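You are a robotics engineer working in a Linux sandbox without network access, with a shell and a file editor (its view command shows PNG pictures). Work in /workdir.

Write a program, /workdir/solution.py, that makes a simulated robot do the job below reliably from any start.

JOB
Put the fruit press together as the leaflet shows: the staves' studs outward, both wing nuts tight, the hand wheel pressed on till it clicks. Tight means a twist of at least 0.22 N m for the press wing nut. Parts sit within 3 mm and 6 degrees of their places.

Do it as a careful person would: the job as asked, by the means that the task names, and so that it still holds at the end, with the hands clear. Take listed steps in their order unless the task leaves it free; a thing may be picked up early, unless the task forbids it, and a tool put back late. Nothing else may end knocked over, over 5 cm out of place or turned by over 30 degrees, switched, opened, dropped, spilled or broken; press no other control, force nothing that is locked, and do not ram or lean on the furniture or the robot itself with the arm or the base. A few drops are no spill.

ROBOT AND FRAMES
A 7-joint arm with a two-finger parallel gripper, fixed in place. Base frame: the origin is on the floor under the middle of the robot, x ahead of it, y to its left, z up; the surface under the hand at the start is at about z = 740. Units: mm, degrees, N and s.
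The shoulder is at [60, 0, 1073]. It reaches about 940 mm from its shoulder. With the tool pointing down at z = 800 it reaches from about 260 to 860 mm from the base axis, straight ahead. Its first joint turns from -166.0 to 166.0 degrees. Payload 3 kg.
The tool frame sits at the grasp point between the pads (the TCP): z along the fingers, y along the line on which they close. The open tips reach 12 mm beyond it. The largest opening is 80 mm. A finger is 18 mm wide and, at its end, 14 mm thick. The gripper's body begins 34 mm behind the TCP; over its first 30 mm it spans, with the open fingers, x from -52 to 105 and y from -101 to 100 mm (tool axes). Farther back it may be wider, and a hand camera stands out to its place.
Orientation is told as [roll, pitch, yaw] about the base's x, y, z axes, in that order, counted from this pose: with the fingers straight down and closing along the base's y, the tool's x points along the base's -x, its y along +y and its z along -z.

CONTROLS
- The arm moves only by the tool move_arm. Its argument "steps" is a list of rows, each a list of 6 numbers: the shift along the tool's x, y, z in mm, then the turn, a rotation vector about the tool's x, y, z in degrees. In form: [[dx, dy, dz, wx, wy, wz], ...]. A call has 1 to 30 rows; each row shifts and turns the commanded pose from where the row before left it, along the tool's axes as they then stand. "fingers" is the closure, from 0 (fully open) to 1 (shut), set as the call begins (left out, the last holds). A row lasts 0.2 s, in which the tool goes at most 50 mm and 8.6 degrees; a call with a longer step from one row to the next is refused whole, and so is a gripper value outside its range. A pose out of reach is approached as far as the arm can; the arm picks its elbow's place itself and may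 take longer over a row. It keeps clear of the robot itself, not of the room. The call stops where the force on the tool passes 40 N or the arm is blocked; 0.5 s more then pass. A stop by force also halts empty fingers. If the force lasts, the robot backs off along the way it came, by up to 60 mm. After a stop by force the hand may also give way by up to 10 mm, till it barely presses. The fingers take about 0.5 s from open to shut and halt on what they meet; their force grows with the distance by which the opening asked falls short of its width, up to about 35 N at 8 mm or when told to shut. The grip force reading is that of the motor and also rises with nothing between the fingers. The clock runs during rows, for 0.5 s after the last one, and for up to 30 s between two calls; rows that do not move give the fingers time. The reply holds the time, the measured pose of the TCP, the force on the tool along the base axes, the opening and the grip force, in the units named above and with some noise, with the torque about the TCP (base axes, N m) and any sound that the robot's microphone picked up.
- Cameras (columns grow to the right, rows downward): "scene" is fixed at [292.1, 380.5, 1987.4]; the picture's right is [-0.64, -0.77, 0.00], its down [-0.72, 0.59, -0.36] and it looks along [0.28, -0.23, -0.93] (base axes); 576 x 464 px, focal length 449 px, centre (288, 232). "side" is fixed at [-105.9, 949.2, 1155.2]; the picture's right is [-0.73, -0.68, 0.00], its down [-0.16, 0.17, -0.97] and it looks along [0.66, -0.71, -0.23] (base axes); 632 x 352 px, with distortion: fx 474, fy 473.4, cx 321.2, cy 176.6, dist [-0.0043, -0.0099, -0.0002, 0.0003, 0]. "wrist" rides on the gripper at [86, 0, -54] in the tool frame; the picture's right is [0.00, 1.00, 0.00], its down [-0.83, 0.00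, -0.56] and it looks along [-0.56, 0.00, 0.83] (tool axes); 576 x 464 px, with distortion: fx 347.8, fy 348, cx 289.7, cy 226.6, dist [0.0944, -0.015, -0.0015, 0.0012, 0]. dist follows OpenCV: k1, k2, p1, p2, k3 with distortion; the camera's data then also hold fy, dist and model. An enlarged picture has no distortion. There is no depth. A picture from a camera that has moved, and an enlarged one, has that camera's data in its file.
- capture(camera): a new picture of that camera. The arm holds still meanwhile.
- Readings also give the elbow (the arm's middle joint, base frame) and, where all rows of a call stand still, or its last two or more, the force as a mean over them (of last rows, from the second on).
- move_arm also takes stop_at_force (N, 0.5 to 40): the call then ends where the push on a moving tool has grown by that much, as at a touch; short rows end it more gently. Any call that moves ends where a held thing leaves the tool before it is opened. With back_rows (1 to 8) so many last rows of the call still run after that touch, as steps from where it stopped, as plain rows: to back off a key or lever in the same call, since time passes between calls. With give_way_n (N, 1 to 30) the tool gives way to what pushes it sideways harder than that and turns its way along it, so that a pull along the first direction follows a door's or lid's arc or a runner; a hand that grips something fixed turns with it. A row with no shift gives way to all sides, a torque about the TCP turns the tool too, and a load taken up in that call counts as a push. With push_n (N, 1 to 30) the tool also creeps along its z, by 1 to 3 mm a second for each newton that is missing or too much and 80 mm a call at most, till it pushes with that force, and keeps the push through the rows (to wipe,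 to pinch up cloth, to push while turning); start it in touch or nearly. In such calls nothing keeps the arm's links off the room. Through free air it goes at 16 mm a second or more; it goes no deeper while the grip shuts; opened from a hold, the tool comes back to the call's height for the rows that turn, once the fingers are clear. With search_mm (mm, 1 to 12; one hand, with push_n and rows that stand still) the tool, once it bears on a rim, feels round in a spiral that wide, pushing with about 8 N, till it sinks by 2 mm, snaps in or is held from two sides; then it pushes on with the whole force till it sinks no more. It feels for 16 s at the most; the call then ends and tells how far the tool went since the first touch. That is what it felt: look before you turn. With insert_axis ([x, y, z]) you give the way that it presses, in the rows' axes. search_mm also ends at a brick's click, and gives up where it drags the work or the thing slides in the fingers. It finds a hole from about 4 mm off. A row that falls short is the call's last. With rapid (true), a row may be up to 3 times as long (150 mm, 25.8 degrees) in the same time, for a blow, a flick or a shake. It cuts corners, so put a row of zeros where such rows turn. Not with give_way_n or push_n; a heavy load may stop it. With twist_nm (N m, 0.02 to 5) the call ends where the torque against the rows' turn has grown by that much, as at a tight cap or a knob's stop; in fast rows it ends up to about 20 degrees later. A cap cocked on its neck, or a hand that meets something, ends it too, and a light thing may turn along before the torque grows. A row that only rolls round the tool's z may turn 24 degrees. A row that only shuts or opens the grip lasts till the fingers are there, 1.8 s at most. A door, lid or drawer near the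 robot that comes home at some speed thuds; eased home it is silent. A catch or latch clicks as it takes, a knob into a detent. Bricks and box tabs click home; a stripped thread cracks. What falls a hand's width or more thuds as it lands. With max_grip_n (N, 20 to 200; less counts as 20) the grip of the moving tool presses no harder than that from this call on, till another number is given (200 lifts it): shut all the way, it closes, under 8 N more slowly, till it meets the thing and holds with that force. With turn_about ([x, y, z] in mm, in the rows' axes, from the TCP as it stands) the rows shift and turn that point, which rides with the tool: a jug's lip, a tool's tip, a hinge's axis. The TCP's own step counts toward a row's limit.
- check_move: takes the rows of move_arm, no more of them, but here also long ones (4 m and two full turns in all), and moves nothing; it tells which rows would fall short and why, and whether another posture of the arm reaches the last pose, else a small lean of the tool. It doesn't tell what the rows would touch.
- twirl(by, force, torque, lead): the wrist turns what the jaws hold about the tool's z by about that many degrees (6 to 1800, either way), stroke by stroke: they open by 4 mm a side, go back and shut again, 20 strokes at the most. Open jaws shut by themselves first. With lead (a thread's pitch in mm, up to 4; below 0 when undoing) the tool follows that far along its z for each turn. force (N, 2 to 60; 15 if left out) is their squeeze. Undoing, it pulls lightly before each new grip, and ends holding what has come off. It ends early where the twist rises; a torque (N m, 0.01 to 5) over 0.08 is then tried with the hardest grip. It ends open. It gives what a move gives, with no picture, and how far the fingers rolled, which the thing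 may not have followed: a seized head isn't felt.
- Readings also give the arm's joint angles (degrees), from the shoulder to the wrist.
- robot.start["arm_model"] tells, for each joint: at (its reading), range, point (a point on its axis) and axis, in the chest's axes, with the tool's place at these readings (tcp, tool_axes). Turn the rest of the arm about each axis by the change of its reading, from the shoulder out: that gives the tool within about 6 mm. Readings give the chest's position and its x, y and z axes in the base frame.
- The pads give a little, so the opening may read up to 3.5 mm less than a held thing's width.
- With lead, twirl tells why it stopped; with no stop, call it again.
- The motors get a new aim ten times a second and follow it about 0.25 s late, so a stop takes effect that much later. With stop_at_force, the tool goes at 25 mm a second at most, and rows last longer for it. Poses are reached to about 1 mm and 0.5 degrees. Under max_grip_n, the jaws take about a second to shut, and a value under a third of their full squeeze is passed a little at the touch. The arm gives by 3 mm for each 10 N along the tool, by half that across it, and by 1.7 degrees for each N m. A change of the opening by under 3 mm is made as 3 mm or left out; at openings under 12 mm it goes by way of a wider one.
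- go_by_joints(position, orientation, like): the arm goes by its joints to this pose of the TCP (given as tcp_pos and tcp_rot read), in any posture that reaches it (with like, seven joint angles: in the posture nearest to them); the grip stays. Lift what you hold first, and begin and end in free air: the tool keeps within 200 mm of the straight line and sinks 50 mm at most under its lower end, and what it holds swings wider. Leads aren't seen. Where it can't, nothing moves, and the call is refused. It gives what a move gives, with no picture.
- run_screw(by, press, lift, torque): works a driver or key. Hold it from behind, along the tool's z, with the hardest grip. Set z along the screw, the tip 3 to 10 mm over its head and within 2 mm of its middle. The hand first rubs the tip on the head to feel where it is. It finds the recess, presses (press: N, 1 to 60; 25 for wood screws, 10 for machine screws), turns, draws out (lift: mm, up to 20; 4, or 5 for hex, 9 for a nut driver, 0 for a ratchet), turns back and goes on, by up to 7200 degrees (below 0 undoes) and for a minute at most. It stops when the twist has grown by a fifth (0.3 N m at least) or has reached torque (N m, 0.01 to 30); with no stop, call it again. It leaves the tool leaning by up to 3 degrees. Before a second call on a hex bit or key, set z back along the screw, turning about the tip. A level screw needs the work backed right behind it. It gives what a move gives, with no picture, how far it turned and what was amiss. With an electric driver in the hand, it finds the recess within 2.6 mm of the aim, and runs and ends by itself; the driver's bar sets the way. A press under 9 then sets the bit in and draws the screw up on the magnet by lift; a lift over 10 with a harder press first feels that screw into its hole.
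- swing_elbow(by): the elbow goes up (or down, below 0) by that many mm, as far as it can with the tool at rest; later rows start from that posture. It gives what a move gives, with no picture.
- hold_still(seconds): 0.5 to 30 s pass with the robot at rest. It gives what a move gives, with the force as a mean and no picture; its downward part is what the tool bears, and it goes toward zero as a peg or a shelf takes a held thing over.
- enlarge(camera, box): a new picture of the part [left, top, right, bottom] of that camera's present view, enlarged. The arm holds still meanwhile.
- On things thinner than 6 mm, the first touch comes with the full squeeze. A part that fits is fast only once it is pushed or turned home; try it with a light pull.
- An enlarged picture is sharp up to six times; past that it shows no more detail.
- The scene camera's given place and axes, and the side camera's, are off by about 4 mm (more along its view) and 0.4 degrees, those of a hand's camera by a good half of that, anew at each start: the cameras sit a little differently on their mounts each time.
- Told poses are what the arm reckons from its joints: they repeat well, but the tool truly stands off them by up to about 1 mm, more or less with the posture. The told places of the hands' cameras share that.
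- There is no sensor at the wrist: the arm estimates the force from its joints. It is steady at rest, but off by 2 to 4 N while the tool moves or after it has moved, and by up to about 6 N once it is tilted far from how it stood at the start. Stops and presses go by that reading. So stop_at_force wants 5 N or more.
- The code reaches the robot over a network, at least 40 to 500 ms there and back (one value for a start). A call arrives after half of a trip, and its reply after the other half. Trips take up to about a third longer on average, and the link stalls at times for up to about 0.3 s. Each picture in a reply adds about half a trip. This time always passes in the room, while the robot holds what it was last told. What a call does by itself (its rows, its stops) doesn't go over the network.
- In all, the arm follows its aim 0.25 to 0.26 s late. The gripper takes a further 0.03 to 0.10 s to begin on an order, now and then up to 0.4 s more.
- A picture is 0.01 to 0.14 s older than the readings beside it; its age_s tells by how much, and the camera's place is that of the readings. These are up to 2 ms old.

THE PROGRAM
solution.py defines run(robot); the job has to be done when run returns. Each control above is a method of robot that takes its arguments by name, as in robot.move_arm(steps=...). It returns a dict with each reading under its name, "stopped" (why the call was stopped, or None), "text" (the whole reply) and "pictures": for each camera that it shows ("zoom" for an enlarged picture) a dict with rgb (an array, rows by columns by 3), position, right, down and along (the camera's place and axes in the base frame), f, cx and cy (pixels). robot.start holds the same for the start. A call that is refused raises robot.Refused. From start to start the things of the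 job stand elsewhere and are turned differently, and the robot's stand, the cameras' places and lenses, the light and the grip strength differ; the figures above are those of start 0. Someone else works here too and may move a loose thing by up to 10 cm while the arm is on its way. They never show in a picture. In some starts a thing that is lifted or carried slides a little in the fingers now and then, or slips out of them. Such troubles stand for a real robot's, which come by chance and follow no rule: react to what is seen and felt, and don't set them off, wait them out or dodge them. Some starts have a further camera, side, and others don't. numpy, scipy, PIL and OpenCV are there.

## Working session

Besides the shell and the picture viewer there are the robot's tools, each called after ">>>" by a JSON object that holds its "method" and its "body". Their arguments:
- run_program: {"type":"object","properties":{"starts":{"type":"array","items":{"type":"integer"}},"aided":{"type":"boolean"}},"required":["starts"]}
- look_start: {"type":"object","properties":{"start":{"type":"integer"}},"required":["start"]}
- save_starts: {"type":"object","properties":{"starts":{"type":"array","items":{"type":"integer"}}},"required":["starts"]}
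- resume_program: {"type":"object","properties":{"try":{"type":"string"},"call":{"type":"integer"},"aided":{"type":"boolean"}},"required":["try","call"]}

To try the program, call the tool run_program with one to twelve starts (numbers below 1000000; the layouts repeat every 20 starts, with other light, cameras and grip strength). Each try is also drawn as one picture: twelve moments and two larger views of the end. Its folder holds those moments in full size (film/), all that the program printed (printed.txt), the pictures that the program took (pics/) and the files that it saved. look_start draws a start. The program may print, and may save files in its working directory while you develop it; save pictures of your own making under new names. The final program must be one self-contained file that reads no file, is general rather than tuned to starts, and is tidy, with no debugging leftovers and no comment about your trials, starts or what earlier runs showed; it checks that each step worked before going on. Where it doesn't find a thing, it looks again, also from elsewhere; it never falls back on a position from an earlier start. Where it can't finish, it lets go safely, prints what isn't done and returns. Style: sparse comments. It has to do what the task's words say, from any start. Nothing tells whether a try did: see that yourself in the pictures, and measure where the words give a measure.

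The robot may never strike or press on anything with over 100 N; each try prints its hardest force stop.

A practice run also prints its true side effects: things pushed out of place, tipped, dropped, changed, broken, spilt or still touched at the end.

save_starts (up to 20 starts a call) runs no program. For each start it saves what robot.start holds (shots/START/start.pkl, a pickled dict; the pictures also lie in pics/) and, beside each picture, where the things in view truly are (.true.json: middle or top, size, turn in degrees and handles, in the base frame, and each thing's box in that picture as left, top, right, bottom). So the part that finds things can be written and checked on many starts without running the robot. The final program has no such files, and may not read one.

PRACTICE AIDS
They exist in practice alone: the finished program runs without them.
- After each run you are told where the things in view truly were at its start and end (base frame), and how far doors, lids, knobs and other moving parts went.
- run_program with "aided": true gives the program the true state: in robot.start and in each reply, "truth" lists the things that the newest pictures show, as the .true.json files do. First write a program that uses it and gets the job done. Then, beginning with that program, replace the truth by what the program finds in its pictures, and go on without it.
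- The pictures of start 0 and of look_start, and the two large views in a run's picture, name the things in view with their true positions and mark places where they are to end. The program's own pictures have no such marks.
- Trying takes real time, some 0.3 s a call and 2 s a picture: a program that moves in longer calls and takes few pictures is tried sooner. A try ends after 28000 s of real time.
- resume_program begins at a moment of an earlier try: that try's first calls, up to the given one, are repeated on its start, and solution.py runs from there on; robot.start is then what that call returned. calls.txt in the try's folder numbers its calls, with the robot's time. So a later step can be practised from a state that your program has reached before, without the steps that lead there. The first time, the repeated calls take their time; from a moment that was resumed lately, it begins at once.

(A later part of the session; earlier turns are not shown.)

```bash
cd /workdir; cat dev/p7_job.py
```

```text
# ---------------------------------------------------------------- looking and handling

TABLE, ABOVE = 740.0, 45.0


class Worker:
    def __init__(self, robot):
        self.robot, self.arm, self.camera = robot, Arm(robot), Camera(robot.start)
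        self.world = World(TABLE)
        self.planner = Planner(self.world, self.arm)
        self.held = self.in_hand = self.move = None

    @property
    def base(self):
        return self.world.all(press)[0].T

    def picture(self, points=None):
        """A view of the wrist camera, enlarged round the points if there are any."""
        plain = self.camera.plain
        if points is not None:
            plain.told = self.arm.pose @ self.camera.mount
            uv = plain.project(points)[0]
            half = plain.size / 2 * np.clip((np.ptp(uv, axis=0) + 50) / plain.size, 0.25, 1).max()
            middle = np.clip((uv.min(0) + uv.max(0)) / 2, half, plain.size - half)
        if points is None or half[0] > 0.42 * plain.size[0]:
            reply = self.robot.capture(camera="wrist")
        else:
            reply = self.robot.enlarge(camera="wrist", box=[int(v) for v in (*(middle - half), *(middle + half))])
        return View(self.camera, self.arm.opening, reply["pictures"].get("zoom") or reply["pictures"]["wrist"])

    def go(self, T, q, opening=None):
        arm = self.arm
        riders = finger_points(arm.opening, opening or arm.opening)[::3]
        if self.held:
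            riders = np.vstack([riders, apply(self.in_hand, self.held.shape.sparse)])
        way = self.planner.route(arm.pose, arm.q, T, q, riders, Relief(self.world, self.held))
        if not way:
            raise Blocked("there is no free way")
        up, across, q_top, down = way
        followed = arm.kin.track(arm.q, up + across)
        by_rows = followed is not None and arm.kin.strays(followed[-1], q_top) < 7
        there = arm.through(up + (up[-1:] + across) * by_rows) and by_rows
        if not there or arm.kin.strays(arm.q, q_top) > 12:
            if arm.reply["stopped"] and norm(arm.force) > 15:
                raise Blocked("the arm met something")
            arm.jump(down[0], q_top)
            say("jump", by_rows, there, arm.kin.strays(arm.q, q_top), arm.reply["stopped"]) #dev
            if gap(arm.pose, down[0])[0] > 12:
                arm.through(across if gap(arm.pose, across[0])[0] < 50 else down[:1])
        if len(down) > 1 or opening is not None:
            path = [P for A, B in zip([arm.pose, *down[1:]], down[1:] or [T]) for P in line(A, B, 20 if B[2, 3] < T[2, 3] + 40 else 49)]
            arm.follow(path + [T] * max(0, 2 - len(path)), opening)
        if gap(arm.pose, T)[0] > 8:
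            raise Blocked("the arm didn't get there")

    def sweep(self, azimuth, height, turned):
        """Views of the whole table, from a near and a far row."""
        views, kin = [], self.arm.kin
        stations = [(a, 380, 520, 0) for a in (-42, -14, 14, 42)] + [(a, 650, 690, 180) for a in (36, 12, -12, -36)]
        if self.arm.pose[2, 3] < TABLE + 330:
            self.arm.through(self.planner.rise(self.arm.pose, self.arm.q, TABLE + 380)[0][1:])
        for angle, radius, seen, spin in stations:
            out, foot = toward(azimuth + angle + turned), kin.shoulder * (1, 1, 0) + Z * TABLE
            tools = [aimed(foot + out * (radius - draw) + Z * height, foot + out * seen, heading(out) + spin) @ inv(self.camera.mount)
                     for draw in range(0, 200, 20)]
            q, ok = kin.posture(tools)
            if ok.any() and self.arm.jump(tools[ok.argmax()], q[ok.argmax()]):
                views.append(self.picture())
        return views

    def survey(self):
        """Finds the press and everything round it."""
        world, camera, views = self.world, self.camera, []
        ahead = np.array([*self.arm.pose[:2, 3], TABLE])
        score, T = search(PRESS, UPRIGHT, [camera.plain], ahead, 550, 1)[0]
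        for azimuth in np.array((0, 60, -60)) + heading((T[:3, 3] if score > 0.3 else ahead) - self.arm.kin.shoulder):
            views = self.sweep(azimuth, 490, 0)
            camera.table = table_shade([v.rgb for v in views])
            score, T = search(PRESS, UPRIGHT, views, self.arm.kin.shoulder * (1, 1, 0) + toward(azimuth) * 600 + Z * TABLE, 450, 1)[0]
            if score > 0.45:
                break
        else:
            raise Trouble("the press wasn't found")
        base = Thing(press, fit(PRESS, T, views, (20, 20, 0.05, 0.05, 0.05, 10), (9, 7, 5, 4, 3, 2, 1.5, 1, 1), calibrate=True)[0])
        world.things.append(base)
        for kind in (leaflet, basket):
            world.seek_backdrop(kind, views + [Camera(self.robot.start, "scene").plain])
        for kind in [rack] + LOOSE:
            world.seek(kind, views, apply(base.T, X * -70), 700)
        say("survey", score, azimuth, [(t.kind.name, round(getattr(t, "q", 0), 2)) for t in world.things]) #dev
        close = []
        for side in (90, 180, 270):
            self.go(*self.planner.viewpoint(base, 300, camera.mount, unit(toward(azimuth + side) + 1.2 * Z)))
            close.append(self.picture(apply(base.T, PRESS.hull.corners)))
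        base.T, quality = fit(PRESS, base.T, views + close, (5, 5, 0.05, 0.05, 0.05, 2), (3, 2, 1.5, 1, 0.7), world.screens(base.centre, base), calibrate=True)
        say("press", quality, base.T[:3, 3], rotvec(base.T[:3, :3]), camera.error[:3, 3], rotvec(camera.error[:3, :3])) #dev
        for thing in world.things[1:]:
            if thing.kind not in (leaflet, basket):
                thing.T = fit(thing.shape, thing.T, views, thing.kind.doubt, (3, 1.5, 1), world.screens(thing.centre, thing))[0]
                world.settle(thing, thing.centre + Z)

    def search_all(self):
        """Looks over the table again for whatever is missing."""
        for height, turned in ((470, 6), (430, -8), (500, 14)):
            missing = [kind for kind in LOOSE if len(self.world.all(kind)) < kind.count]
            if missing:
                views = self.sweep(heading(self.base[:3, 3] - self.arm.kin.shoulder), height, turned)
                for kind in missing:
                    self.world.seek(kind, views, apply(self.base, X * -70), 700)

    def find_again(self, thing):
        """Forgets a thing that isn't where it was and looks for it, first nearby."""
        say("LOST", thing.kind.name, thing.centre) #dev
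        world, views = self.world, []
        for side in (Z, toward(heading(thing.centre) + 120) + 2 * Z, toward(heading(thing.centre) - 120) + 2 * Z):
            world.things.remove(thing) if thing in world.things else None
            self.go(*self.planner.viewpoint(thing, 340, self.camera.mount, side))
            views.append(self.picture())
            if len(views) > 1:
                world.seek(thing.kind, views, thing.centre, 220)
                if len(world.all(thing.kind)) == thing.kind.count:
                    return
        self.search_all()

    def inspect(self, thing):
        """A good look at a thing from above; tells whether it is there."""
        side = unit((self.arm.kin.shoulder - thing.centre) * (1, 1, 0))
        if thing.kind is stave:
            side = thing.T[:3, 1] * np.sign(side @ thing.T[:3, 1])
        side = Z + 0.7 * side * (thing.centre[2] > TABLE + 45)
        self.go(*self.planner.viewpoint(thing, 170 + 1.3 * thing.shape.radius, self.camera.mount, side))
        if self.world.refit(thing, self.picture(apply(thing.T, thing.shape.hull.corners))):
            return True
        self.find_again(thing)
        return False

    def lower(self, level, slow, force=7.0):
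        """Straight down to a level, the last millimetres by feel; returns how far above it the tool stopped."""
        arm = self.arm
        if arm.pose[2, 3] > level + slow + 5:
            arm.shift(Z * (level + slow - arm.pose[2, 3]), 30)
        arm.shift(Z * (level - arm.pose[2, 3]), 2.5, stop_at_force=force)
        say("lower", arm.pose[2, 3] - level, arm.force, bool(arm.reply["stopped"])) #dev
        return arm.pose[2, 3] - level

    def take(self, thing, move):
        """Grips a thing; tells whether it is held as planned."""
        arm, grip, before = self.arm, move.grip, thing.T
        thing.failed.append(move.tool)
        self.go(moved(move.tool, Z * ABOVE), move.q, grip.opening)
        if not self.world.refit(thing, self.picture(apply(thing.T, thing.shape.hull.corners))):
            self.find_again(thing)
            return False
        check(thing) #dev
        tool = self.planner.retake(thing, move, before)
        if tool is None:
            say("replan") #dev
            return False
        arm.through([moved(tool, Z * ABOVE), moved(tool, Z * 20)], step=15)
        arm.shift((tool - arm.pose)[:3, 3], 3, stop_at_force=7)
        say("down", (arm.pose - tool)[:3, 3], arm.force, bool(arm.reply["stopped"])) #dev
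        if arm.pose[2, 3] < tool[2, 3] + 2.5:
            arm.grip(0)
            say("gripped", arm.opening, grip.width, arm.reply["gripper_force"], arm.force) #dev
            if max(0.7, grip.width - 4) < arm.opening < grip.width + 1.5:
                seen = inv(arm.pose) @ thing.T
                spot = apply(grip.G, Z * 5)
                turned = pose(R=align(seen[:3, :3] @ grip.G[:3, 1], Y) @ seen[:3, :3])
                self.in_hand = moved(turned, apply(seen, spot) * (1, 0, 1) - apply(turned, spot))
                self.held, self.move, arm.width, thing.views, thing.failed = thing, move, arm.opening, [], []
                return True
            arm.grip(max(grip.opening, arm.opening + 6))
        thing.known = False
        arm.shift(Z * ABOVE)
        return False

    def recover(self):
        """Looks for the part that has slipped out of the fingers."""
        thing, self.held = self.held, None
        say("SLIP", thing.kind.name, self.arm.pose[:3, 3]) #dev
        thing.T, thing.known = self.arm.pose @ self.in_hand, False
        thing.T = moved(thing.T, Z * (TABLE + 20 - thing.centre[2]))
        self.find_again(thing)

    def see_held(self, view):
        """Measures how the part sits in the fingers."""
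        thing = self.held
        T, quality = fit(thing.shape, view.tool @ self.in_hand, [view], (3, 0.5, 3, 1.5, 5, 1.5), (5, 3, 1.5, 0.8, 0.5), frame=view.tool)
        d = inv(view.tool) @ T @ inv(self.in_hand) #dev
        say("in hand", thing.kind.name, "%.2f" % quality, d[:3, 3], rotvec(d[:3, :3])) #dev
        if quality > 0.25:
            self.in_hand = inv(view.tool) @ T
        thing.T = view.tool @ self.in_hand
        check(thing) #dev
        return quality > 0.25

    def let_go(self):
        thing, self.held = self.held, None
        thing.T = self.arm.pose @ self.in_hand
        self.arm.grip(self.move.grip.opening)
        self.arm.shift(Z * ABOVE, step=20)

    def carry(self, thing, move, height):
        """Takes a thing and brings it to a height over its goal."""
        say("MOVE", thing.kind.name, thing.centre, "cost %.1f" % move.cost, "w", move.grip.width, "G", move.grip.G[:3, 3], move.grip.G[:3, 2], "z", move.tool[:3, 2], "->", move.goal[:3, 3], move.goal[:3, 2]) #dev
        if not self.take(thing, move):
            return False
        self.arm.through([moved(self.arm.pose, Z * 2), moved(self.arm.pose, Z * 25)], step=15)
        self.go(moved(move.goal @ move.grip.G, Z * height), move.goal_q)
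        return True

    def set_down(self, goal):
        """Sets the held part on the table, from just over its place."""
        thing = self.held
        self.see_held(self.picture(apply(self.arm.pose @ self.in_hand, thing.shape.hull.corners)))
        tool = goal @ inv(self.in_hand)
        self.arm.through([moved(tool, Z * 20), moved(tool, Z * 4)], step=20)
        self.lower(tool[2, 3] - 2, 6, 5)
        self.let_go()
        thing.known, thing.trail = angle_between(thing.T[:3, 2], Z) < 5, []
        if thing.T[2, 2] > 0.85:
            thing.T = flat(*thing.T[:2, 3], TABLE, heading(thing.T[:, 0]))

    def put_away(self):
        """Frees the hand of what it holds, at a clear place."""
        arm, grip = self.arm, Grip(inv(self.in_hand), self.move.grip.width, 0, False, True)
        self.held.T = arm.pose @ self.in_hand
        say("PUT AWAY", self.held.kind.name) #dev
        move = self.planner.relay(self.held, [Move(grip, arm.pose, arm.q, 0)])
        if not move:
            raise Trouble(f"there is no place for the {self.held.kind.name}")
        self.go(moved(move.goal @ grip.G, Z * 20), move.goal_q)
        self.set_down(move.goal)

    def empty_hand(self):
        if self.arm.width:
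            self.put_away()
        elif self.held:
            self.recover()

    def drag(self, thing, move):
        """Slides a thing along the table."""
        arm, slide = self.arm, move.goal @ inv(thing.T)
        thing.trail.append(thing.centre)
        say("DRAG", thing.kind.name, thing.centre, "%.1f" % move.cost, "to", apply(slide, thing.centre), rotvec(slide[:3, :3])[2], move.tool[:3, 2], bool(move.grip)) #dev
        if move.grip:
            if self.take(thing, move):
                arm.through([moved(slide @ arm.pose, Z)], 5, stop_at_force=18)
                self.let_go()
        else:
            self.go(moved(move.tool, Z * ABOVE), move.q, 0)
            if self.lower(move.tool[2, 3] - 6, 14, 5) < 12:
                arm.shift(Z * -2.5)
                start = arm.pose
                say("pressed", arm.force) #dev
                arm.through([slide @ moved(start, Z * -1.5)], 5, stop_at_force=22)
                say("dragged", arm.pose[:3, 3] - start[:3, 3], arm.force) #dev
                thing.T = arm.pose @ inv(start) @ thing.T
            arm.shift(Z * ABOVE)
        thing.views, thing.known = [], False

    def free_up(self, things, places=None, depth=2):
        """Does one thing that makes one of the things easier to take; tells whether there was anything to try."""
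        planner = self.planner
        for thing in things:
            if not thing.known and not self.inspect(thing):
                return True
            if move := planner.relay(thing, planner.lifts(thing), places):
                if self.carry(thing, move, 20):
                    self.set_down(move.goal)
                return True
        for thing in things if depth else ():
            if self.free_up(planner.hindrances(thing, lambda t: planner.relay(t, planner.lifts(t))), None, depth - 1):
                return True
        for thing in things:
            lure = planner.lure(thing)
            move = planner.drag(thing, lure)
            if not move and depth and self.free_up(planner.hindrances(thing, lambda t: planner.drag(t, lure)), None, depth - 1):
                return True
            if move := move or len(thing.trail) < 12 and planner.drag(thing, lure, -50):
                self.drag(thing, move)
                return True
        return False

    def fetch(self, kind, goals, height):
        """Gets a loose part of a kind into a grip that can set it at one of the goals, and holds it over that."""
        planner = self.planner
        for _ in range(16):
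            if all(t.placed for t in self.world.all(kind)):
                self.search_all()
            loose = sorted((t for t in self.world.all(kind) if not t.placed), key=planner.effort)
            if not loose:
                raise Trouble(f"a {kind.name} wasn't found")
            thing = loose[0]
            if not thing.known and not self.inspect(thing):
                continue
            if thing.views: check(thing) #dev
            if move := planner.bring(thing, [m for m in planner.lifts(thing) if m.grip.final], goals, hover=height):
                if self.carry(thing, move, height):
                    return
            elif not self.free_up(loose, goals):
                break
        raise Trouble(f"no {kind.name} could be taken")


# ---------------------------------------------------------------- the job

HOVER, TIGHT = 6.0, 0.75
OFFSETS = [np.zeros(3), np.zeros(3), X, -X, Y, -Y]


class Job(Worker):
    def aim_at(self, goal, reference, engage):
        """The tool pose that puts the held part at the goal, from one picture of both."""
        low = apply(moved(goal, Z * engage), self.held.shape.hull.corners * (1, 1, 0.3))
        view = self.picture(np.vstack([low, apply(reference.T, reference.shape.hull.corners)]) if self.held.kind is stave else None)
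        self.see_held(view)
        others = self.world.screens(reference.centre, reference)
        T, quality = fit(reference.shape, reference.T, [view], (1, 1, 0.5, 0.05, 0.05, 0.3), (2, 1, 0.6, 0.4), others, frame=pose(goal[:3, 3]))
        seen = T @ inv(reference.T) @ goal if quality > 0.2 else goal
        say("target", reference.kind.name, "%.2f" % quality, seen[:3, 3] - goal[:3, 3], rotvec(seen[:3, :3] @ goal[:3, :3].T)) #dev
        return seen @ inv(self.in_hand)

    def insert(self, goal, engage, reference):
        """Lowers the held part onto its place, which it enters engage mm before it is home."""
        arm, thing = self.arm, self.held
        for offset in OFFSETS:
            tool = moved(self.aim_at(goal, reference, engage), offset)
            if Relief(self.world, thing).gaps(tool[None], BODY_POINTS, 1.5)[0, 0] < 1:
                break
            arm.home_in(moved(tool, Z * (engage + 1.5)), self.in_hand[:3, 3])
            left = self.lower(tool[2, 3] - 1, engage + 10, 8) - 1
            if left > 1.5 and abs(left - engage) > 3:
                left = self.lower(tool[2, 3] - 1, engage + 10, 14) - 1
            if left < max(3, engage / 5):
                say("IN", thing.kind.name, (arm.pose @ self.in_hand - goal)[:3, 3]) #dev
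                return
            arm.through([moved(tool, Z * (engage + HOVER))], step=10)
        raise Blocked(f"the {thing.kind.name} doesn't go in")

    def seated(self, thing, goal):
        """Looks whether a part that was let go sits at its place."""
        thing.T, others = goal, self.world.screens(goal[:3, 3], thing)
        views, corners = [], apply(goal, thing.shape.hull.corners)
        outside = heading(goal[:3, 1] if thing.kind is stave else self.arm.kin.shoulder - thing.centre)
        for side in (None, 50, -50):
            if side:
                self.go(*self.planner.viewpoint(thing, 260, self.camera.mount, toward(outside + side) + Z))
            views.append(self.picture(corners))
            T, quality = fit(thing.shape, goal, views, (1.5, 1.5, 5, 3, 3, 4), (7, 4, 2, 1, 0.7), others)
            off = norm(apply(T, thing.shape.centre) - thing.centre), angle_between(T[:3, 2], Z)
            say("seated", thing.kind.name, "%.2f" % quality, apply(T, thing.shape.centre) - thing.centre, off[1], stud_sign(T, views, others) if thing.kind is stave else "") #dev
            if quality > 0.25 and off[0] < 2.5 and off[1] < 4 and (thing.kind is not stave or stud_sign(T, views, others) > 0.15):
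                thing.placed = True
                check(thing) #dev
                checkpoint(self) #dev
                return True
        thing.T, thing.known = T, False
        return False

    def plain_fit(self, goal, engage, reference):
        self.insert(goal, engage, reference)
        self.let_go()
        return goal

    def screw_fit(self, goal, engage, reference):
        """Starts a nut by its wing tips and then tightens it."""
        arm, thing = self.arm, self.held
        back = arm.q[6] + 100
        goal = goal @ turn(Z * back)
        arm.roll(-back)
        self.insert(goal, engage, reference)
        start, axis = arm.pose, apply(arm.pose @ self.in_hand, Z * 6)
        arm.follow([pose(Z * -k / 20) @ about(axis, rot(Z * -8 * k)) @ start for k in range(1, 26)])
        self.held = None
        arm.grip(54)
        tight = self.tighten(np.array([*axis[:2], self.base[2, 3] + NUT_SEAT + 27]))
        goal = flat(*goal[:2, 3], self.base[2, 3] + NUT_SEAT, heading(arm.pose[:, 0]) + 45)
        arm.roll(-20)
        arm.shift(Z * ABOVE, step=20)
        if not tight and self.seated(thing, goal):
            raise Trouble("a wing nut doesn't get tight")
        return goal

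    def tighten(self, over):
        """Drives a nut's wings round with the fingers' edges, half a turn a stroke; tells whether the twist has risen."""
        arm = self.arm
        centre = pose(over, rot(Z * (heading(arm.pose[:, 1]) - 90 + 148)) @ DOWN)
        for _ in range(18):
            arm.grip(54)
            arm.through([centre @ turn(Z * arm.rolled(centre))], step=5)
            arm.roll(-102 - arm.rolled(centre))
            arm.grip(24)
            twist, log = 0, []
            while arm.rolled(centre) < 99 and gap(arm.pose, centre)[0] < 6 and len(log) < 20:
                arm.roll(min(102 - arm.rolled(centre), 10 if twist > 0.3 else 34))
                twist = abs(arm.reply["wrist_torque"][2])
                log.append(twist)
                if twist > TIGHT: say("stroke", _, np.array(log) * 10, arm.force) #dev
                if twist > TIGHT:
                    return True
            say("stroke", _, np.array(log) * 10, arm.force) #dev
        return False

    def click_fit(self, goal, engage, reference):
        arm = self.arm
        arm.heard.clear()
        self.insert(goal, engage, reference)
        for force, step in ((24, 1), (32, 1), (39, 1), (39, 4)):
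            level = arm.pose[2, 3] #dev
            arm.shift(Z * -20, step, stop_at_force=force)
            say("push", arm.pose[2, 3] - level, arm.force, arm.heard) #dev
            clicked = any(word in line for line in arm.heard for word in ("snap", "click"))
            arm.shift(Z * 0.5)
            if clicked:
                self.let_go()
                return moved(goal, Z * -1.3)
        self.let_go()
        raise Trouble("the hand wheel doesn't click")

    def install(self, kind, place, yaws, engage, reference, fix):
        """Fetches a part and fixes it at a place on the press, till it is seen to sit there."""
        goals = [self.base @ place @ turn(Z * yaw) for yaw in yaws]
        for _ in range(12):
            try:
                self.empty_hand()
                self.fetch(kind, goals, engage + HOVER)
                thing = self.held
                if self.seated(thing, fix(self.move.goal, engage, self.world.all(reference)[0])):
                    return
            except (Slip, Blocked) as trouble:
                say("BLOCKED", trouble) #dev
                print(f"Trying again: {trouble}.")
        raise Trouble(f"the {kind.name} doesn't stay in its place")

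    def steps(self):
        """The leaflet's steps, each with its name."""
        plain, round_about = self.plain_fit, range(0, 360, 15)
        yield "stave ring", (ring, pose(Z * RING_SEAT), range(0, 360, 45), 10.4, press, plain)
        for k, angle in enumerate((22.5, -22.5, 67.5, -67.5, 112.5, -112.5, 157.5, -157.5), 1):
            yield f"stave {k}", (stave, flat(0, 0, STAVE_SEAT, angle - 90) @ pose(Y * SLOT_RADIUS), [0], 18, ring, plain)
        yield "hoop", (hoop, pose(Z * HOOP_SEAT), (0, 180), 22.5, press, plain)
        for k, post in enumerate(POSTS, 1):
            yield f"sleeve {k}", (sleeve, pose((*post, SLEEVE_SEAT)), round_about, POST_TOP - SLEEVE_SEAT, press, plain)
        yield "yoke", (yoke, pose(Z * YOKE_SEAT), (90, 270), POST_TOP - YOKE_SEAT - 27, press, plain)
        for k, post in enumerate(POSTS, 1):
            yield f"wing nut {k}", (nut, pose((*post, POST_TOP - 8)), round_about, 8, yoke, self.screw_fit)
        yield "hand wheel", (wheel, pose(Z * WHEEL_SEAT), range(0, 360, 90), 18, yoke, self.click_fit)

    def awkward(self):
        """The loose parts that will be hard to take when their turn comes."""
        world, built, gone, found = self.world, [], [], []
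        for kind, steps in itertools.groupby(self.steps(), lambda step: step[1][0]):
            parts, loose = [Thing(kind, self.base @ step[1][1] @ turn(Z * step[1][2][0])) for step in steps], [t for t in world.loose() if t.kind is kind]
            for thing in loose:
                with world.supposing([t for t in gone + loose if t is not thing], built + parts * (kind is stave)):
                    found += [thing] * (bool(thing.trail) or len(self.planner.lifts(thing)) < 4)
            built, gone = built + parts, gone + loose
        return sorted(found, key=self.planner.effort)

    def prepare(self):
        """Brings forward whatever the growing press would put out of reach."""
        for _ in range(50):
            try:
                self.empty_hand()
                if not self.free_up(self.awkward()):
                    return
            except (Slip, Blocked) as trouble:
                say("BLOCKED", trouble) #dev
                print(f"Trying again: {trouble}.")

    def leave(self):
        """Lets go of whatever is held and lifts the hand clear."""
        arm = self.arm
        with contextlib.suppress(Trouble):
            if arm.width:
                self.put_away()
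        with contextlib.suppress(Trouble):
            if arm.width:
                self.lower(TABLE, 400, 6)
                self.let_go()
        arm.through(self.planner.rise(arm.pose, arm.q, max(arm.pose[2, 3] + 70, TABLE + 250))[0][1:])


def run(robot):
    job = Job(robot)
    steps = list(job.steps())
    try:
        job.survey()
        job.prepare()
        while steps:
            say("STEP", steps[0][0]) #dev
            job.install(*steps[0][1])
            steps.pop(0)
        print("The press is put together.")
    except (Trouble, robot.Refused) as trouble:
        say("TROUBLE", trouble) #dev
        print(f"Stopped because {trouble}. Not done: {', '.join(name for name, _ in steps)}.")
    job.leave()
```

```bash
cd /workdir; cat dev/p6_plan.py
```

```text
# ---------------------------------------------------------------- grips and free ways

PLAY = 5.5
FINGER_POINTS = np.vstack([Shape(hand(0)[:1], step=4).cloud, hand(0)[0]])
BODY_POINTS = np.vstack([Shape([s], step=7).cloud for s in hand(0)[2:5]])
FLANGE_POINTS = Shape(hand(0)[5:], step=10).cloud
BALL_POINTS = np.multiply.outer([ball[3] for ball in ARM_BALLS], np.vstack(
    [circle(np.sin(a), -np.cos(a), int(1 + 23 * np.sin(a))) for a in np.radians(range(0, 91, 15))]))
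PAD_POINTS = np.array([(x, 0, z) for x in np.arange(-8.25, 9, 1.5) for z in np.arange(-7.25, 12, 1.5)])


def finger_points(*openings):
    one = np.vstack([FINGER_POINTS + Y * opening / 2 for opening in openings])
    return np.vstack([one, one * (1, -1, 1)])


def carry(poses, points):
    return np.float32(points) @ np.float32(poses[:, :3, :3].transpose(0, 2, 1)) + np.float32(poses[:, None, :3, 3])


def aimed(eye, target, spin):
    z = unit(target - eye)
    x = unit(np.cross(toward(spin), z))
    return pose(eye, np.column_stack([x, np.cross(z, x), z]))


def slant_cost(tools):
    return (np.degrees(np.arccos(np.clip(-tools[..., 2, 2], -1, 1))) / 48) ** 3


class Grip:
    """The tool's pose on a part. Only final grips may set it into the press; some can only drag it."""

    def __init__(self, G, width, cost, final, lifts):
        self.G, self.width, self.cost, self.final, self.lifts = G, width, cost, final, lifts
        self.opening = max(width + 2 * PLAY, 16)


def pinches(shape, width, axis, side, spots, leans, turns=1, final=False, lifts=True, cost=0.0):
    """Grips that close along axis and come from side, leaning about the axis, the fingers' lowest corner level with a spot."""
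    grips, axis, side = [], np.array(axis, float), np.array(side, float)
    for spot, lean, flip in itertools.product(spots, leans, (1, -1)):
        z = rot(axis * lean) @ -side
        R = np.column_stack([np.cross(axis * flip, z), axis * flip, z])
        corner = R @ (-9 * np.sign(np.round(R[:, 0] @ side, 6)), 0, 12)
        G = pose(spot - 0.55 * corner - 0.45 * side * (corner @ side), R)
        pads = [within(shape.solids, apply(G, PAD_POINTS + Y * s * (width / 2 - 0.3) + off)).sum() * 2.25 for s in (1, -1) for off in (X * 2, X * -2, Z * -2)]
        if min(pads) > 8 and not within(shape.solids, apply(G, finger_points(width + 0.8)[::2])).any():
            unseen = apply(inv(G), shape.centre)[0] > 60
            grips += [Grip(turn(Z * 360 * k / turns) @ G, width, cost + 120 / min(pads) + 3 * unseen, final, lifts) for k in range(turns)]
    return grips


def all_grips():
    leans, few = range(-60, 61, 10), range(-40, 41, 10)
    out = toward(22.5)
    return {
        stave: [g for s in (1, -1) for g in
                pinches(STAVE, 36, X, Y * s, [(0, -s * y, z) for y in (0.5, 3, 5.5) for z in (10, 22, 36, 50, 64, 76, 88)], leans)
                + pinches(STAVE, 9, Y, X * s, [(-s * 2, 0, z) for z in (15, 35, 55, 87)], leans)
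                + pinches(STAVE, 36, X, Z * s, [(0, 0, 50 + s * 32)], leans)]
        + pinches(STAVE, 9, Y, Z, [(0, 0, 79.5)], few, final=True),
        nut: [g for s in (1, -1) for g in pinches(NUT, 43, X, Y * s, [(0, -s * y, z) for y in (5.5, 7.7) for z in (12, 15, 18)], range(-55, 56, 5))]
        + pinches(NUT, 43, X, Z, [(0, 0, 13.5)], [0], final=True),
        ring: pinches(RING, 16.85, out, Z, [57.2 * out + Z * 12.5], few, 8, True),
        hoop: pinches(HOOP, 7.6, Y, Z, [(83, 0, 2.5)], few, 2, True) + pinches(HOOP, 3.8, out, Z, [64.4 * out + Z * 3], few, 8, cost=1),
        sleeve: pinches(SLEEVE, 22, X, Z, [(0, 0, 116)], range(0, 41, 10), 24, True)
        + pinches(SLEEVE, 22, X, Z, [(0, 0, 105)], range(0, 51, 10), 24, cost=1)
        + pinches(SLEEVE, 22, X, Y, [(0, -8, z) for z in (65, 85, 105)], range(-50, 51, 25), 24, cost=1),
        yoke: pinches(YOKE, 9, X, Z, [(0, 0, 82.5)], range(-50, 51, 10), 2, True)
        + pinches(YOKE, 9, Y, Z, [(0, 0, 82.5)], range(-50, 51, 10), 2, True, cost=2)
        + pinches(YOKE, 26, Y, Z, [(x, 0, 24) for x in (70, 95, 118)], leans, 2, lifts=False),
        wheel: pinches(WHEEL, 24.6, X, Z, [(0, 0, 9)], few, 4, True)
        + pinches(WHEEL, 9, unit(X + Y), Z, [40.3 * unit(X + Y) + Z * 1.5], few, 4, cost=1),
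    }


class Relief:
    """The height of everything on the table, on a grid."""
    CELL = 1.5

    def __init__(self, world, *leave):
        centres = np.array([t.centre[:2] for t in world.things])
        self.low = centres.min(0) - 300
        self.maps = {0: np.full(((np.ptp(centres, axis=0) + 600) / self.CELL).astype(int), world.table, np.float32)}
        for thing in world.things:
            for solid in thing.shape.solids if thing not in leave else ():
                self.stamp(solid, thing.T, 14 if thing.kind in (leaflet, basket) else 0)

    def stamp(self, solid, T, pad):
        corners = apply(T, solid.corners)[:, :2] - self.low
        (i0, j0), (i1, j1) = (np.int32((corners.min(0) - pad) / self.CELL), np.int32((corners.max(0) + pad) / self.CELL) + 2)
        x, y = (self.low[k] + self.CELL * np.arange(*ends) for k, ends in enumerate(((i0, i1), (j0, j1))))
        top, bottom = np.full((len(x), len(y)), np.inf), np.full((len(x), len(y)), -np.inf)
        for a, b, c, d in solid.planes @ inv(T):
            z = -(a * x[:, None] + b * y + d - pad) / (c if abs(c) > 1e-6 else 1e-6)
            top, bottom = (np.minimum(top, z), bottom) if c > -1e-6 else (top, np.maximum(bottom, z))
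        patch = self.maps[0][i0:i1, j0:j1]
        np.maximum(patch, np.where(top > bottom, top, -np.inf), out=patch, casting="unsafe")

    def above(self, points, margin):
        """How high points are over the highest thing within a margin of them."""
        n = round(margin / self.CELL)
        if n not in self.maps:
            self.maps[n] = cv2.dilate(self.maps[0], cv2.getStructuringElement(cv2.MORPH_ELLIPSE if 1 < n < 9 else cv2.MORPH_RECT, (2 * n + 1,) * 2))
        i, j = (np.clip((points[..., k] - self.low[k]) / self.CELL + 0.5, 0, self.maps[0].shape[k] - 1).astype(int) for k in (0, 1))
        return points[..., 2] - self.maps[n][i, j]

    def gaps(self, poses, points, *margins):
        """Per margin and pose, the least height of points that ride with the pose."""
        chunks = (carry(poses[i:i + 60], points) for i in range(0, len(poses), 60))
        return np.hstack([[self.above(chunk, m).min(1) for m in margins] for chunk in chunks])


class Move:
    """A grip, where the tool takes the part, and the pose that the part is brought to."""

    def __init__(self, grip, tool, q, cost, goal=None):
        self.grip, self.tool, self.q, self.cost = grip, tool, q, cost
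        self.goal, self.goal_q = goal, None


class Planner:
    def __init__(self, world, arm):
        self.world, self.arm, self.kin = world, arm, arm.kin
        self.grips = all_grips()

    def arm_gaps(self, relief, tools, q, margin):
        balls = (np.float32(self.kin.balls(q))[:, :, None] + np.float32(BALL_POINTS)).reshape(len(q), -1, 3)
        return np.minimum(relief.above(balls, margin).min(1), relief.gaps(tools, FLANGE_POINTS, margin)[0])

    def costs(self, relief, tools, openings, start=None):
        """A cost for the cramp at each tool pose, infinite where it can't be taken, and the postures: fresh ones, or those that follow from start."""
        tools = np.reshape(tools, (-1, 4, 4))
        cost, q = np.where(tools[:, 2, 2] < -0.3, 0.0, np.inf), np.zeros((len(tools), 7))
        groups = [(finger_points(o), np.isclose(openings, o), 1.5, 0.8, 4.5) for o in np.unique(openings)]
        for points, chosen, margin, height, wide in groups + [(BODY_POINTS, True, 4.5, 2.5, 12)]:
            index = np.flatnonzero(np.isfinite(cost) & chosen)
            if len(index):
                tight, loose = relief.gaps(tools[index], points, margin, wide)
                cost[index] += np.where(tight < height, np.inf, 2.0 * (loose < height) + 0.6 * np.maximum(0, 2.5 * height - tight))
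        index, by_hand, cost = np.flatnonzero(np.isfinite(cost)), cost + slant_cost(tools), np.full(len(tools), np.inf)
        for swivel in (0, -55, 55) if start is None else (0,):
            if len(index):
                found, ok = self.kin.posture(tools[index], swivel) if start is None else self.kin.solve(start[index], tools[index], 8)
                ok &= self.kin.easy(found)
                tight = self.arm_gaps(relief, tools[index], found, 8)
                strain = np.maximum(0, np.abs(found[:, 3] - 92) - 47) / 8 + np.maximum(0, 20 - self.kin.room(found)) / 8 + abs(swivel) / 14
                strain += 2 * (self.arm_gaps(relief, tools[index], found, 18) < 14)
                good = ok & (tight > 7)
                cost[index[good]], q[index[good]] = by_hand[index[good]] + strain[good], found[good]
                index = index[~good & (ok | bool(swivel))]
        return cost, q

    def bumps(self, thing, slide):
        points = apply(slide @ thing.T, thing.shape.cloud) + Z
        return any(within(t.shape.solids, apply(inv(t.T), points), 1.5).any() for t in self.world.around(thing.centre, 150, thing))

    def takes(self, thing):
        """The ways to take hold of a thing where it lies, cheapest first."""
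        relief, others = Relief(self.world), Relief(self.world, thing)
        grips, tools, extra = [], [], []
        for grip in self.grips[thing.kind]:
            tool = thing.T @ grip.G
            slope = 90 - angle_between(tool[:3, 1], Z)
            if tool[2, 2] < -0.3 and abs(slope) < 35:
                grips, tools, extra = grips + [grip], tools + [tool], extra + [grip.cost]
                if abs(slope) > 3 and not grip.final:
                    pivot = apply(tool, (0, -np.sign(slope) * grip.width / 2, 9))
                    level = about(pivot, align(tool[:3, 1], tool[:3, 1] * (1, 1, 0))) @ tool
                    grips, tools, extra = grips + [grip], tools + [level], extra + [grip.cost + 0.5 + abs(slope) / 8]
        if not grips:
            return []
        cost, q = self.costs(relief, tools, [g.opening for g in grips])
        cost += extra + np.abs(q - self.arm.q).max(1) / 80
        for failed in thing.failed:
            cost += [6 / (1 + norm(np.divide(gap(failed, tool), (15, 15))) ** 2) for tool in tools]
        moves = []
        for i in np.argsort(cost)[:np.isfinite(cost).sum()]:
            if others.gaps(tools[i][None], finger_points(grips[i].width + 2), 0)[0, 0] > 0.3:
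                moves.append(Move(grips[i], tools[i], q[i], cost[i]))
        return moves

    def retake(self, thing, move, before):
        """The move's tool pose now that the thing is better known, or None if the move no longer fits."""
        shift, swing = gap(thing.T @ pose(thing.shape.centre), before @ pose(thing.shape.centre))
        if shift > 12 or swing > 12 and thing.kind is not sleeve:
            return None
        spot = apply(move.tool, Z * 5)
        tool = moved(move.tool, apply(thing.T @ inv(before), spot) - spot) if thing.kind is sleeve else thing.T @ inv(before) @ move.tool
        tools = np.array([moved(tool, Z * lift) for lift in (0, 0.7, 1.4, 2.1)])
        cost = self.costs(Relief(self.world), tools, [move.grip.opening] * 4, np.array([move.q] * 4))[0]
        return tools[np.isfinite(cost).argmax()] if np.isfinite(cost).any() else None

    def lifts(self, thing):
        """The takes that can lift a thing: none if something lies over it."""
        points = apply(thing.T, thing.shape.cloud)
        covered = (Relief(self.world, thing).above(points[points[:, 2] > np.percentile(points[:, 2], 20)], 0) < -6).sum() > 6
        return [] if covered else [m for m in self.takes(thing) if m.grip.lifts]

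    def effort(self, thing):
        return min([m.cost + 4 * (not m.grip.final) for m in self.lifts(thing)], default=99) - 3 * thing.known + 2 * len(thing.failed)

    def hindrances(self, thing, plan):
        """The fewest loose neighbours that have to go before a plan is found for a thing."""
        def works(gone):
            with self.world.supposing(gone):
                return plan(thing)

        near = [t for t in self.world.around(thing.centre, 220, thing) if t in self.world.loose()]
        if not near or not works(near):
            return []
        gone = list(near)
        for other in sorted(near, key=lambda t: -self.effort(t) - 5 * (t.kind is not stave) - norm(t.centre - thing.centre) / 20):
            if works([t for t in gone if t is not other]):
                gone.remove(other)
        return gone[::-1]

    def relay(self, thing, moves, places=None):
        """A move that sets the thing upright at a free spot, fit to go on to one of the places, or else one that gets it nearer to that."""
        spots, relief = self.free_spots(thing, 4) if moves else [], Relief(self.world, thing)
        leans = (0, 12, -12, 22, -22) if thing.kind is nut else (0,)
        options = [[(turn(X * lean), abs(lean) / 10) for lean in leans]]
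        if thing.kind is stave:
            options.append([(turn(X * 90), 0), (turn(X * -90), 0)])
        if thing.T[2, 2] < 0.95:
            options.append([(pose(R=thing.T[:3, :3]), 0)])
        for rests in options if spots else ():
            goals, extra = [], []
            for (rest, price), (spot, cost), yaw in itertools.product(rests, spots, range(0, 360, 45)):
                lift = -apply(rest, thing.shape.centre) * (1, 1, 0) - Z * apply(rest, thing.shape.hull.corners)[:, 2].min()
                goals, extra = goals + [flat(*spot, yaw) @ moved(rest, lift)], extra + [price + cost]
            if places is not None and thing.kind is stave and rests is options[0]:
                finals = np.array([g.G for g in self.grips[stave] if g.final])
                onward = self.costs(relief, places[0] @ finals, [20] * len(finals))[0]
                extra += np.array([(onward + self.costs(relief, goal @ finals, [20] * len(finals))[0]).min() for goal in goals])
            tight, loose = relief.gaps(np.array(goals), thing.shape.sparse, 25, 60)
            if move := self.bring(thing, moves, goals, np.where(tight < -1, np.inf, np.array(extra) + 3 * (loose < -1))):
                return move

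    def touches(self, thing):
        """Tool poses in which the shut fingertips rest on a lying thing, with their costs."""
        own, tips = Relief(self.world, *[t for t in self.world.things if t is not thing]), finger_points(0)
        spots = apply(thing.T, {stave: [(x, 0, z) for x in (0, -11, 11) for z in (50, 30, 70, 12, 88)],
                                yoke: circle(40, 12, 12)}.get(thing.kind, [thing.shape.centre]))
        out, tools, extra = heading(thing.centre - self.kin.shoulder), [], []
        sides = [(0, 0)] + [(lean, side) for lean in (12, 20, 27, 34, 41) for side in (0, 20, -20, 45, -45, 75, -75, 120, -120)]
        for (lean, side), spin in itertools.product(sides, range(0, 360, 45)):
            R = rot(Z * (out + side)) @ rot(Y * -lean) @ rot(Z * spin) @ DOWN
            heights = tips @ R[2]
            toe = R @ tips[heights < heights.min() + 0.3].mean(0)
            tools += [pose(spot - toe, R) for spot in spots]
            extra += [norm(spot - thing.centre) / 20 + spin % 90 / 45 for spot in spots]
        tools = np.array(tools)
        tools[:, 2, 3] -= own.gaps(tools, tips[tips[:, 2] > 0], 0)[0]
        cost, q = self.costs(Relief(self.world, thing), tools, [0] * len(tools))
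        return [Move(None, tools[i], q[i], cost[i] + extra[i]) for i in np.flatnonzero(np.isfinite(cost))]

    def lure(self, thing):
        """A function of a thing's shift and turn: how far it then is from where it could be lifted off the bare table."""
        relief, rest = Relief(self.world, *self.world.loose()), thing.T
        if thing.kind is stave and abs(rest[2, 1]) > 0.6:
            rest = about(thing.centre, align(rest[:3, 1], Z * rest[2, 1])) @ rest
        grips = [g for g in self.grips[thing.kind] if g.lifts and (rest @ g.G)[2, 2] < -0.5 and abs((rest @ g.G)[2, 1]) < 0.3]
        grips = [grips[i] for i in np.random.default_rng(0).permutation(len(grips))[:40]]
        shifts = 20 * np.mgrid[-10.0:11, -10:11, :1].reshape(3, -1).T
        way, free = np.full((5, len(shifts)), 999.0), np.zeros((5, len(shifts)), bool)
        for k in range(5):
            turned = about(thing.centre, rot(Z * 25 * (k - 2))) @ rest
            cloud = apply(turned, thing.shape.sparse)
            gaps = relief.above(cloud + shifts[:, None], 0)
            free[k] = -gaps.min(1) < 2 + apply(thing.T, thing.shape.hull.corners)[:, 2].max() - cloud[:, 2].max()
            level = free[k] & (np.ptp((gaps - cloud[:, 2])[:, cloud[:, 2] < cloud[:, 2].min() + 7], axis=1) < 1)
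            tools = [moved(turned, shift - Z * drop) @ g.G for shift, drop in zip(shifts[level], gaps[level].min(1)) for g in grips]
            counts = np.isfinite(self.costs(relief, tools, [g.opening for g in grips] * level.sum())[0]).reshape(level.sum(), len(grips)).sum(1)
            way[k, level] = np.where(counts, 80 / np.sqrt(counts + 0.1), 999)
        way, steps = way.reshape(5, 21, 21), -norm(np.mgrid[-1:2, -1:2, -1:2].T * (50, 20, 20)).T
        for _ in range(25):
            way = np.minimum(way, ndimage.grey_erosion(way, structure=steps) + 40 * ~free.reshape(way.shape))
        return lambda shift, yaw: ndimage.map_coordinates(way, [[yaw / 25 + 2], *(shift[:2, None] / 20 + 10)], order=1, mode="nearest")[0]

    def drag(self, thing, lure, gain=12):
        """A move that slides a thing, gripped or under the fingertips, by some gain toward where it can be lifted."""
        moves = self.takes(thing)
        if thing.kind is yoke or thing.centre[2] < self.world.table + 45:
            moves += self.touches(thing)
        moves.sort(key=lambda m: m.cost)
        moves = moves[:40] + moves[40::1 + len(moves) // 80]
        tools, openings = np.array([m.tool for m in moves]), np.array([m.grip.width if m.grip else 0 for m in moves])
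        relief, enough, found = Relief(self.world, thing), lure(Z * 0, 0) - gain, []
        for angle, rate in itertools.product(range(0, 360, 15) if moves else (), (0, 0.5, -0.5)):
            steps = [(toward(angle) * d, rate * d) for d in range(10, 101 if rate else 161, 10)]
            slides = [pose(shift) @ about(thing.centre, rot(Z * yaw)) for shift, yaw in steps]
            left = np.array([lure(shift, yaw) + sum(np.maximum(0, 60 - 2 * norm(place - thing.centre - shift)) for place in thing.trail) for shift, yaw in steps])
            left[:1 if gain > 0 else 3] = np.inf
            cramp, q = np.array([m.cost for m in moves]) + 3 * bool(rate), np.array([m.q for m in moves])
            for k, slide in enumerate(slides[:np.argmin([enough, *left])]):
                alive = np.flatnonzero(np.isfinite(cramp))
                if not len(alive) or self.bumps(thing, slide):
                    break
                cost, q[alive] = self.costs(relief, slide @ tools[alive], openings[alive], q[alive])
                cramp[alive] += cost / 20
                if left[k] < enough and np.isfinite(cramp.min()):
                    found.append((cramp.min() + left[k] / 6, moves[cramp.argmin()], slide))
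        start, best = thing.T, None
        for cost, move, slide in sorted(found, key=lambda f: f[0])[:12]:
            thing.T = slide @ start
            cost -= min(5, len(self.lifts(thing)) / 2)
            thing.T = start
            if best is None or cost < best.cost:
                best = Move(move.grip, move.tool, move.q, cost, slide @ start)
        return best

    def bring(self, thing, moves, goals, extra=0.0, hover=40.0):
        """The cheapest of the moves that can set the thing at one of the goals."""
        relief, goals = Relief(self.world, thing), np.array(goals)
        moves = [m for m in moves if ((goals @ m.grip.G)[:, 2, 2] < -0.3).any()]
        moves.sort(key=lambda m: m.cost + slant_cost(goals @ m.grip.G).min())
        batch = max(1, 400 // len(goals))
        for first in range(0, min(len(moves), 12 * batch), batch):
            some = moves[first:first + batch]
            tools = np.concatenate([goals @ m.grip.G for m in some])
            cost, q = self.costs(relief, tools, np.repeat([m.grip.opening for m in some], len(goals)))
            cost += np.concatenate([m.cost + extra + np.abs(q[k * len(goals):(k + 1) * len(goals)] - m.q).max(1) / 80 for k, m in enumerate(some)])
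            for i in np.argsort(cost)[:min(12, np.isfinite(cost).sum())]:
                move = some[i // len(goals)]
                lifted, over = moved(move.tool, Z * 25), moved(tools[i], Z * hover)
                ends = [self.kin.track(start, [end] * 2) for start, end in ((move.q, moved(lifted, Z * 20)), (q[i], over))]
                riders = apply(inv(move.grip.G), thing.shape.sparse)
                if all(end is not None for end in ends) and self.route(lifted, move.q, over, q[i], riders, relief):
                    move.goal, move.goal_q, move.cost = goals[i % len(goals)], q[i], cost[i]
                    return move

    def free_spots(self, thing, count):
        """Clear places on the table, among the things and within easy reach."""
        relief, base = Relief(self.world, thing), self.world.all(press)[0].T
        spots = apply(base, [(x, y, 0) for x in np.arange(*BENCH[0], 25) for y in np.arange(*BENCH[1], 25)])
        radius = norm((spots - self.kin.shoulder)[:, :2])
        room = sum(15 * (relief.above(spots, m) > -1) for m in range(15, 136, 15))
        tall = sum(relief.above(spots, m) < -60 for m in (120, 150))
        cost = np.maximum(0, thing.shape.radius + 65 - room) / 8 + tall + np.abs(radius - 500) / 100 + norm(spots - thing.centre) / 500
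        cost[(room < 45) | (radius < 370) | (radius > 700)] = np.inf
        chosen = []
        while len(chosen) < count and np.isfinite(cost.min()):
            chosen.append((spots[cost.argmin()], cost.min()))
            cost[norm(spots - chosen[-1][0]) < 90] = np.inf
        return chosen

    def viewpoint(self, thing, distance, mount, wish=Z):
        """A tool pose and posture from which the camera sees a thing, from as near the wished side as the room allows."""
        relief, points = Relief(self.world), apply(thing.T, thing.shape.sparse[::6])
        screens, tools, extra = self.world.screens(thing.centre, thing), [], []
        for side in [Z] + [rot(Z * a) @ rot(Y * lean) @ Z for lean in (18, 36) for a in range(0, 360, 45)]:
            for far in (1, 1.4):
                eye = thing.centre + side * distance * far
                hidden = np.any([shape.hides(T, points, eye) for shape, T in screens] + [points[:, 0] * 0], axis=0).mean()
                tools += [aimed(eye, thing.centre, spin) @ inv(mount) for spin in range(0, 360, 45)]
                extra += [angle_between(side, wish) / 18 + 10 * hidden + 6 * (far - 1)] * 8
        tools = np.array(tools)
        cost, q = self.costs(relief, tools, [40] * len(tools))
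        cost += extra + np.abs(q - self.arm.q).max(1) / 50
        cost[relief.gaps(tools, np.vstack([finger_points(0, 80)[::5], BODY_POINTS[::5]]), 27)[0] < 30] = np.inf
        if not np.isfinite(cost.min()):
            raise Blocked(f"the {thing.kind.name} can't be looked at")
        return tools[cost.argmin()], q[cost.argmin()]

    def route(self, start, q_start, goal, q_goal, riders, relief):
        """The way to a goal, if there is one: poses up, poses across by the joints, the posture there, and poses straight down."""
        points = np.vstack([riders, BODY_POINTS[::2]])
        for level in np.arange(0, 420, 35) + min(start[2, 3], goal[2, 3]):
            (up, q_up), (down, q_down) = (self.rise(T, q, level) for T, q in ((start, q_start), (goal, q_goal)))
            tools = self.kin.forward(np.linspace(q_up, q_down, 60))[0]
            steps = np.cumsum([0] + [max(d / 44, a / 7.6) for d, a in map(gap, tools, tools[1:])])
            shares = np.interp(np.linspace(0, steps[-1], int(steps[-1]) + 2), steps, np.linspace(0, 1, 60))
            qs = q_up + np.outer(shares, q_down - q_up)
            across = self.kin.forward(qs)[0]
            slanted = [T for leg in (up, down) for T in leg if norm(T[:2, 3] - leg[0][:2, 3]) > 1]
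            if relief.gaps(np.concatenate([across, np.reshape(slanted, (-1, 4, 4))]), points, 22)[0].min() > 16 and self.arm_gaps(relief, across, qs, 26).min() > 18:
                return up[1:], list(across[1:-1]) + down[-1:], q_down, down[::-1]

    def rise(self, T, q, level):
        """Poses from T up to a level, giving way where the arm is stretched or folded, and the last posture."""
        path, q = [T], self.kin.solve(q[None], T[None], 8)[0][0]
        while path[-1][2, 3] < level - 3:
            inward = unit((self.kin.shoulder - path[-1][:3, 3]) * (1, 1, 0)) * np.sign(100 - q[3])
            for draw in (0, 12, 30):
                ahead = moved(path[-1], Z * min(35, level - path[-1][2, 3]) + inward * draw)
                found = self.kin.track(q, [ahead])
                if found is not None and (min(q[3], 36) < found[0, 3] < max(q[3], 152) or draw == 30):
                    break
            if found is None:
                break
            path, q = path + [ahead], found[0]
        return path, q
```

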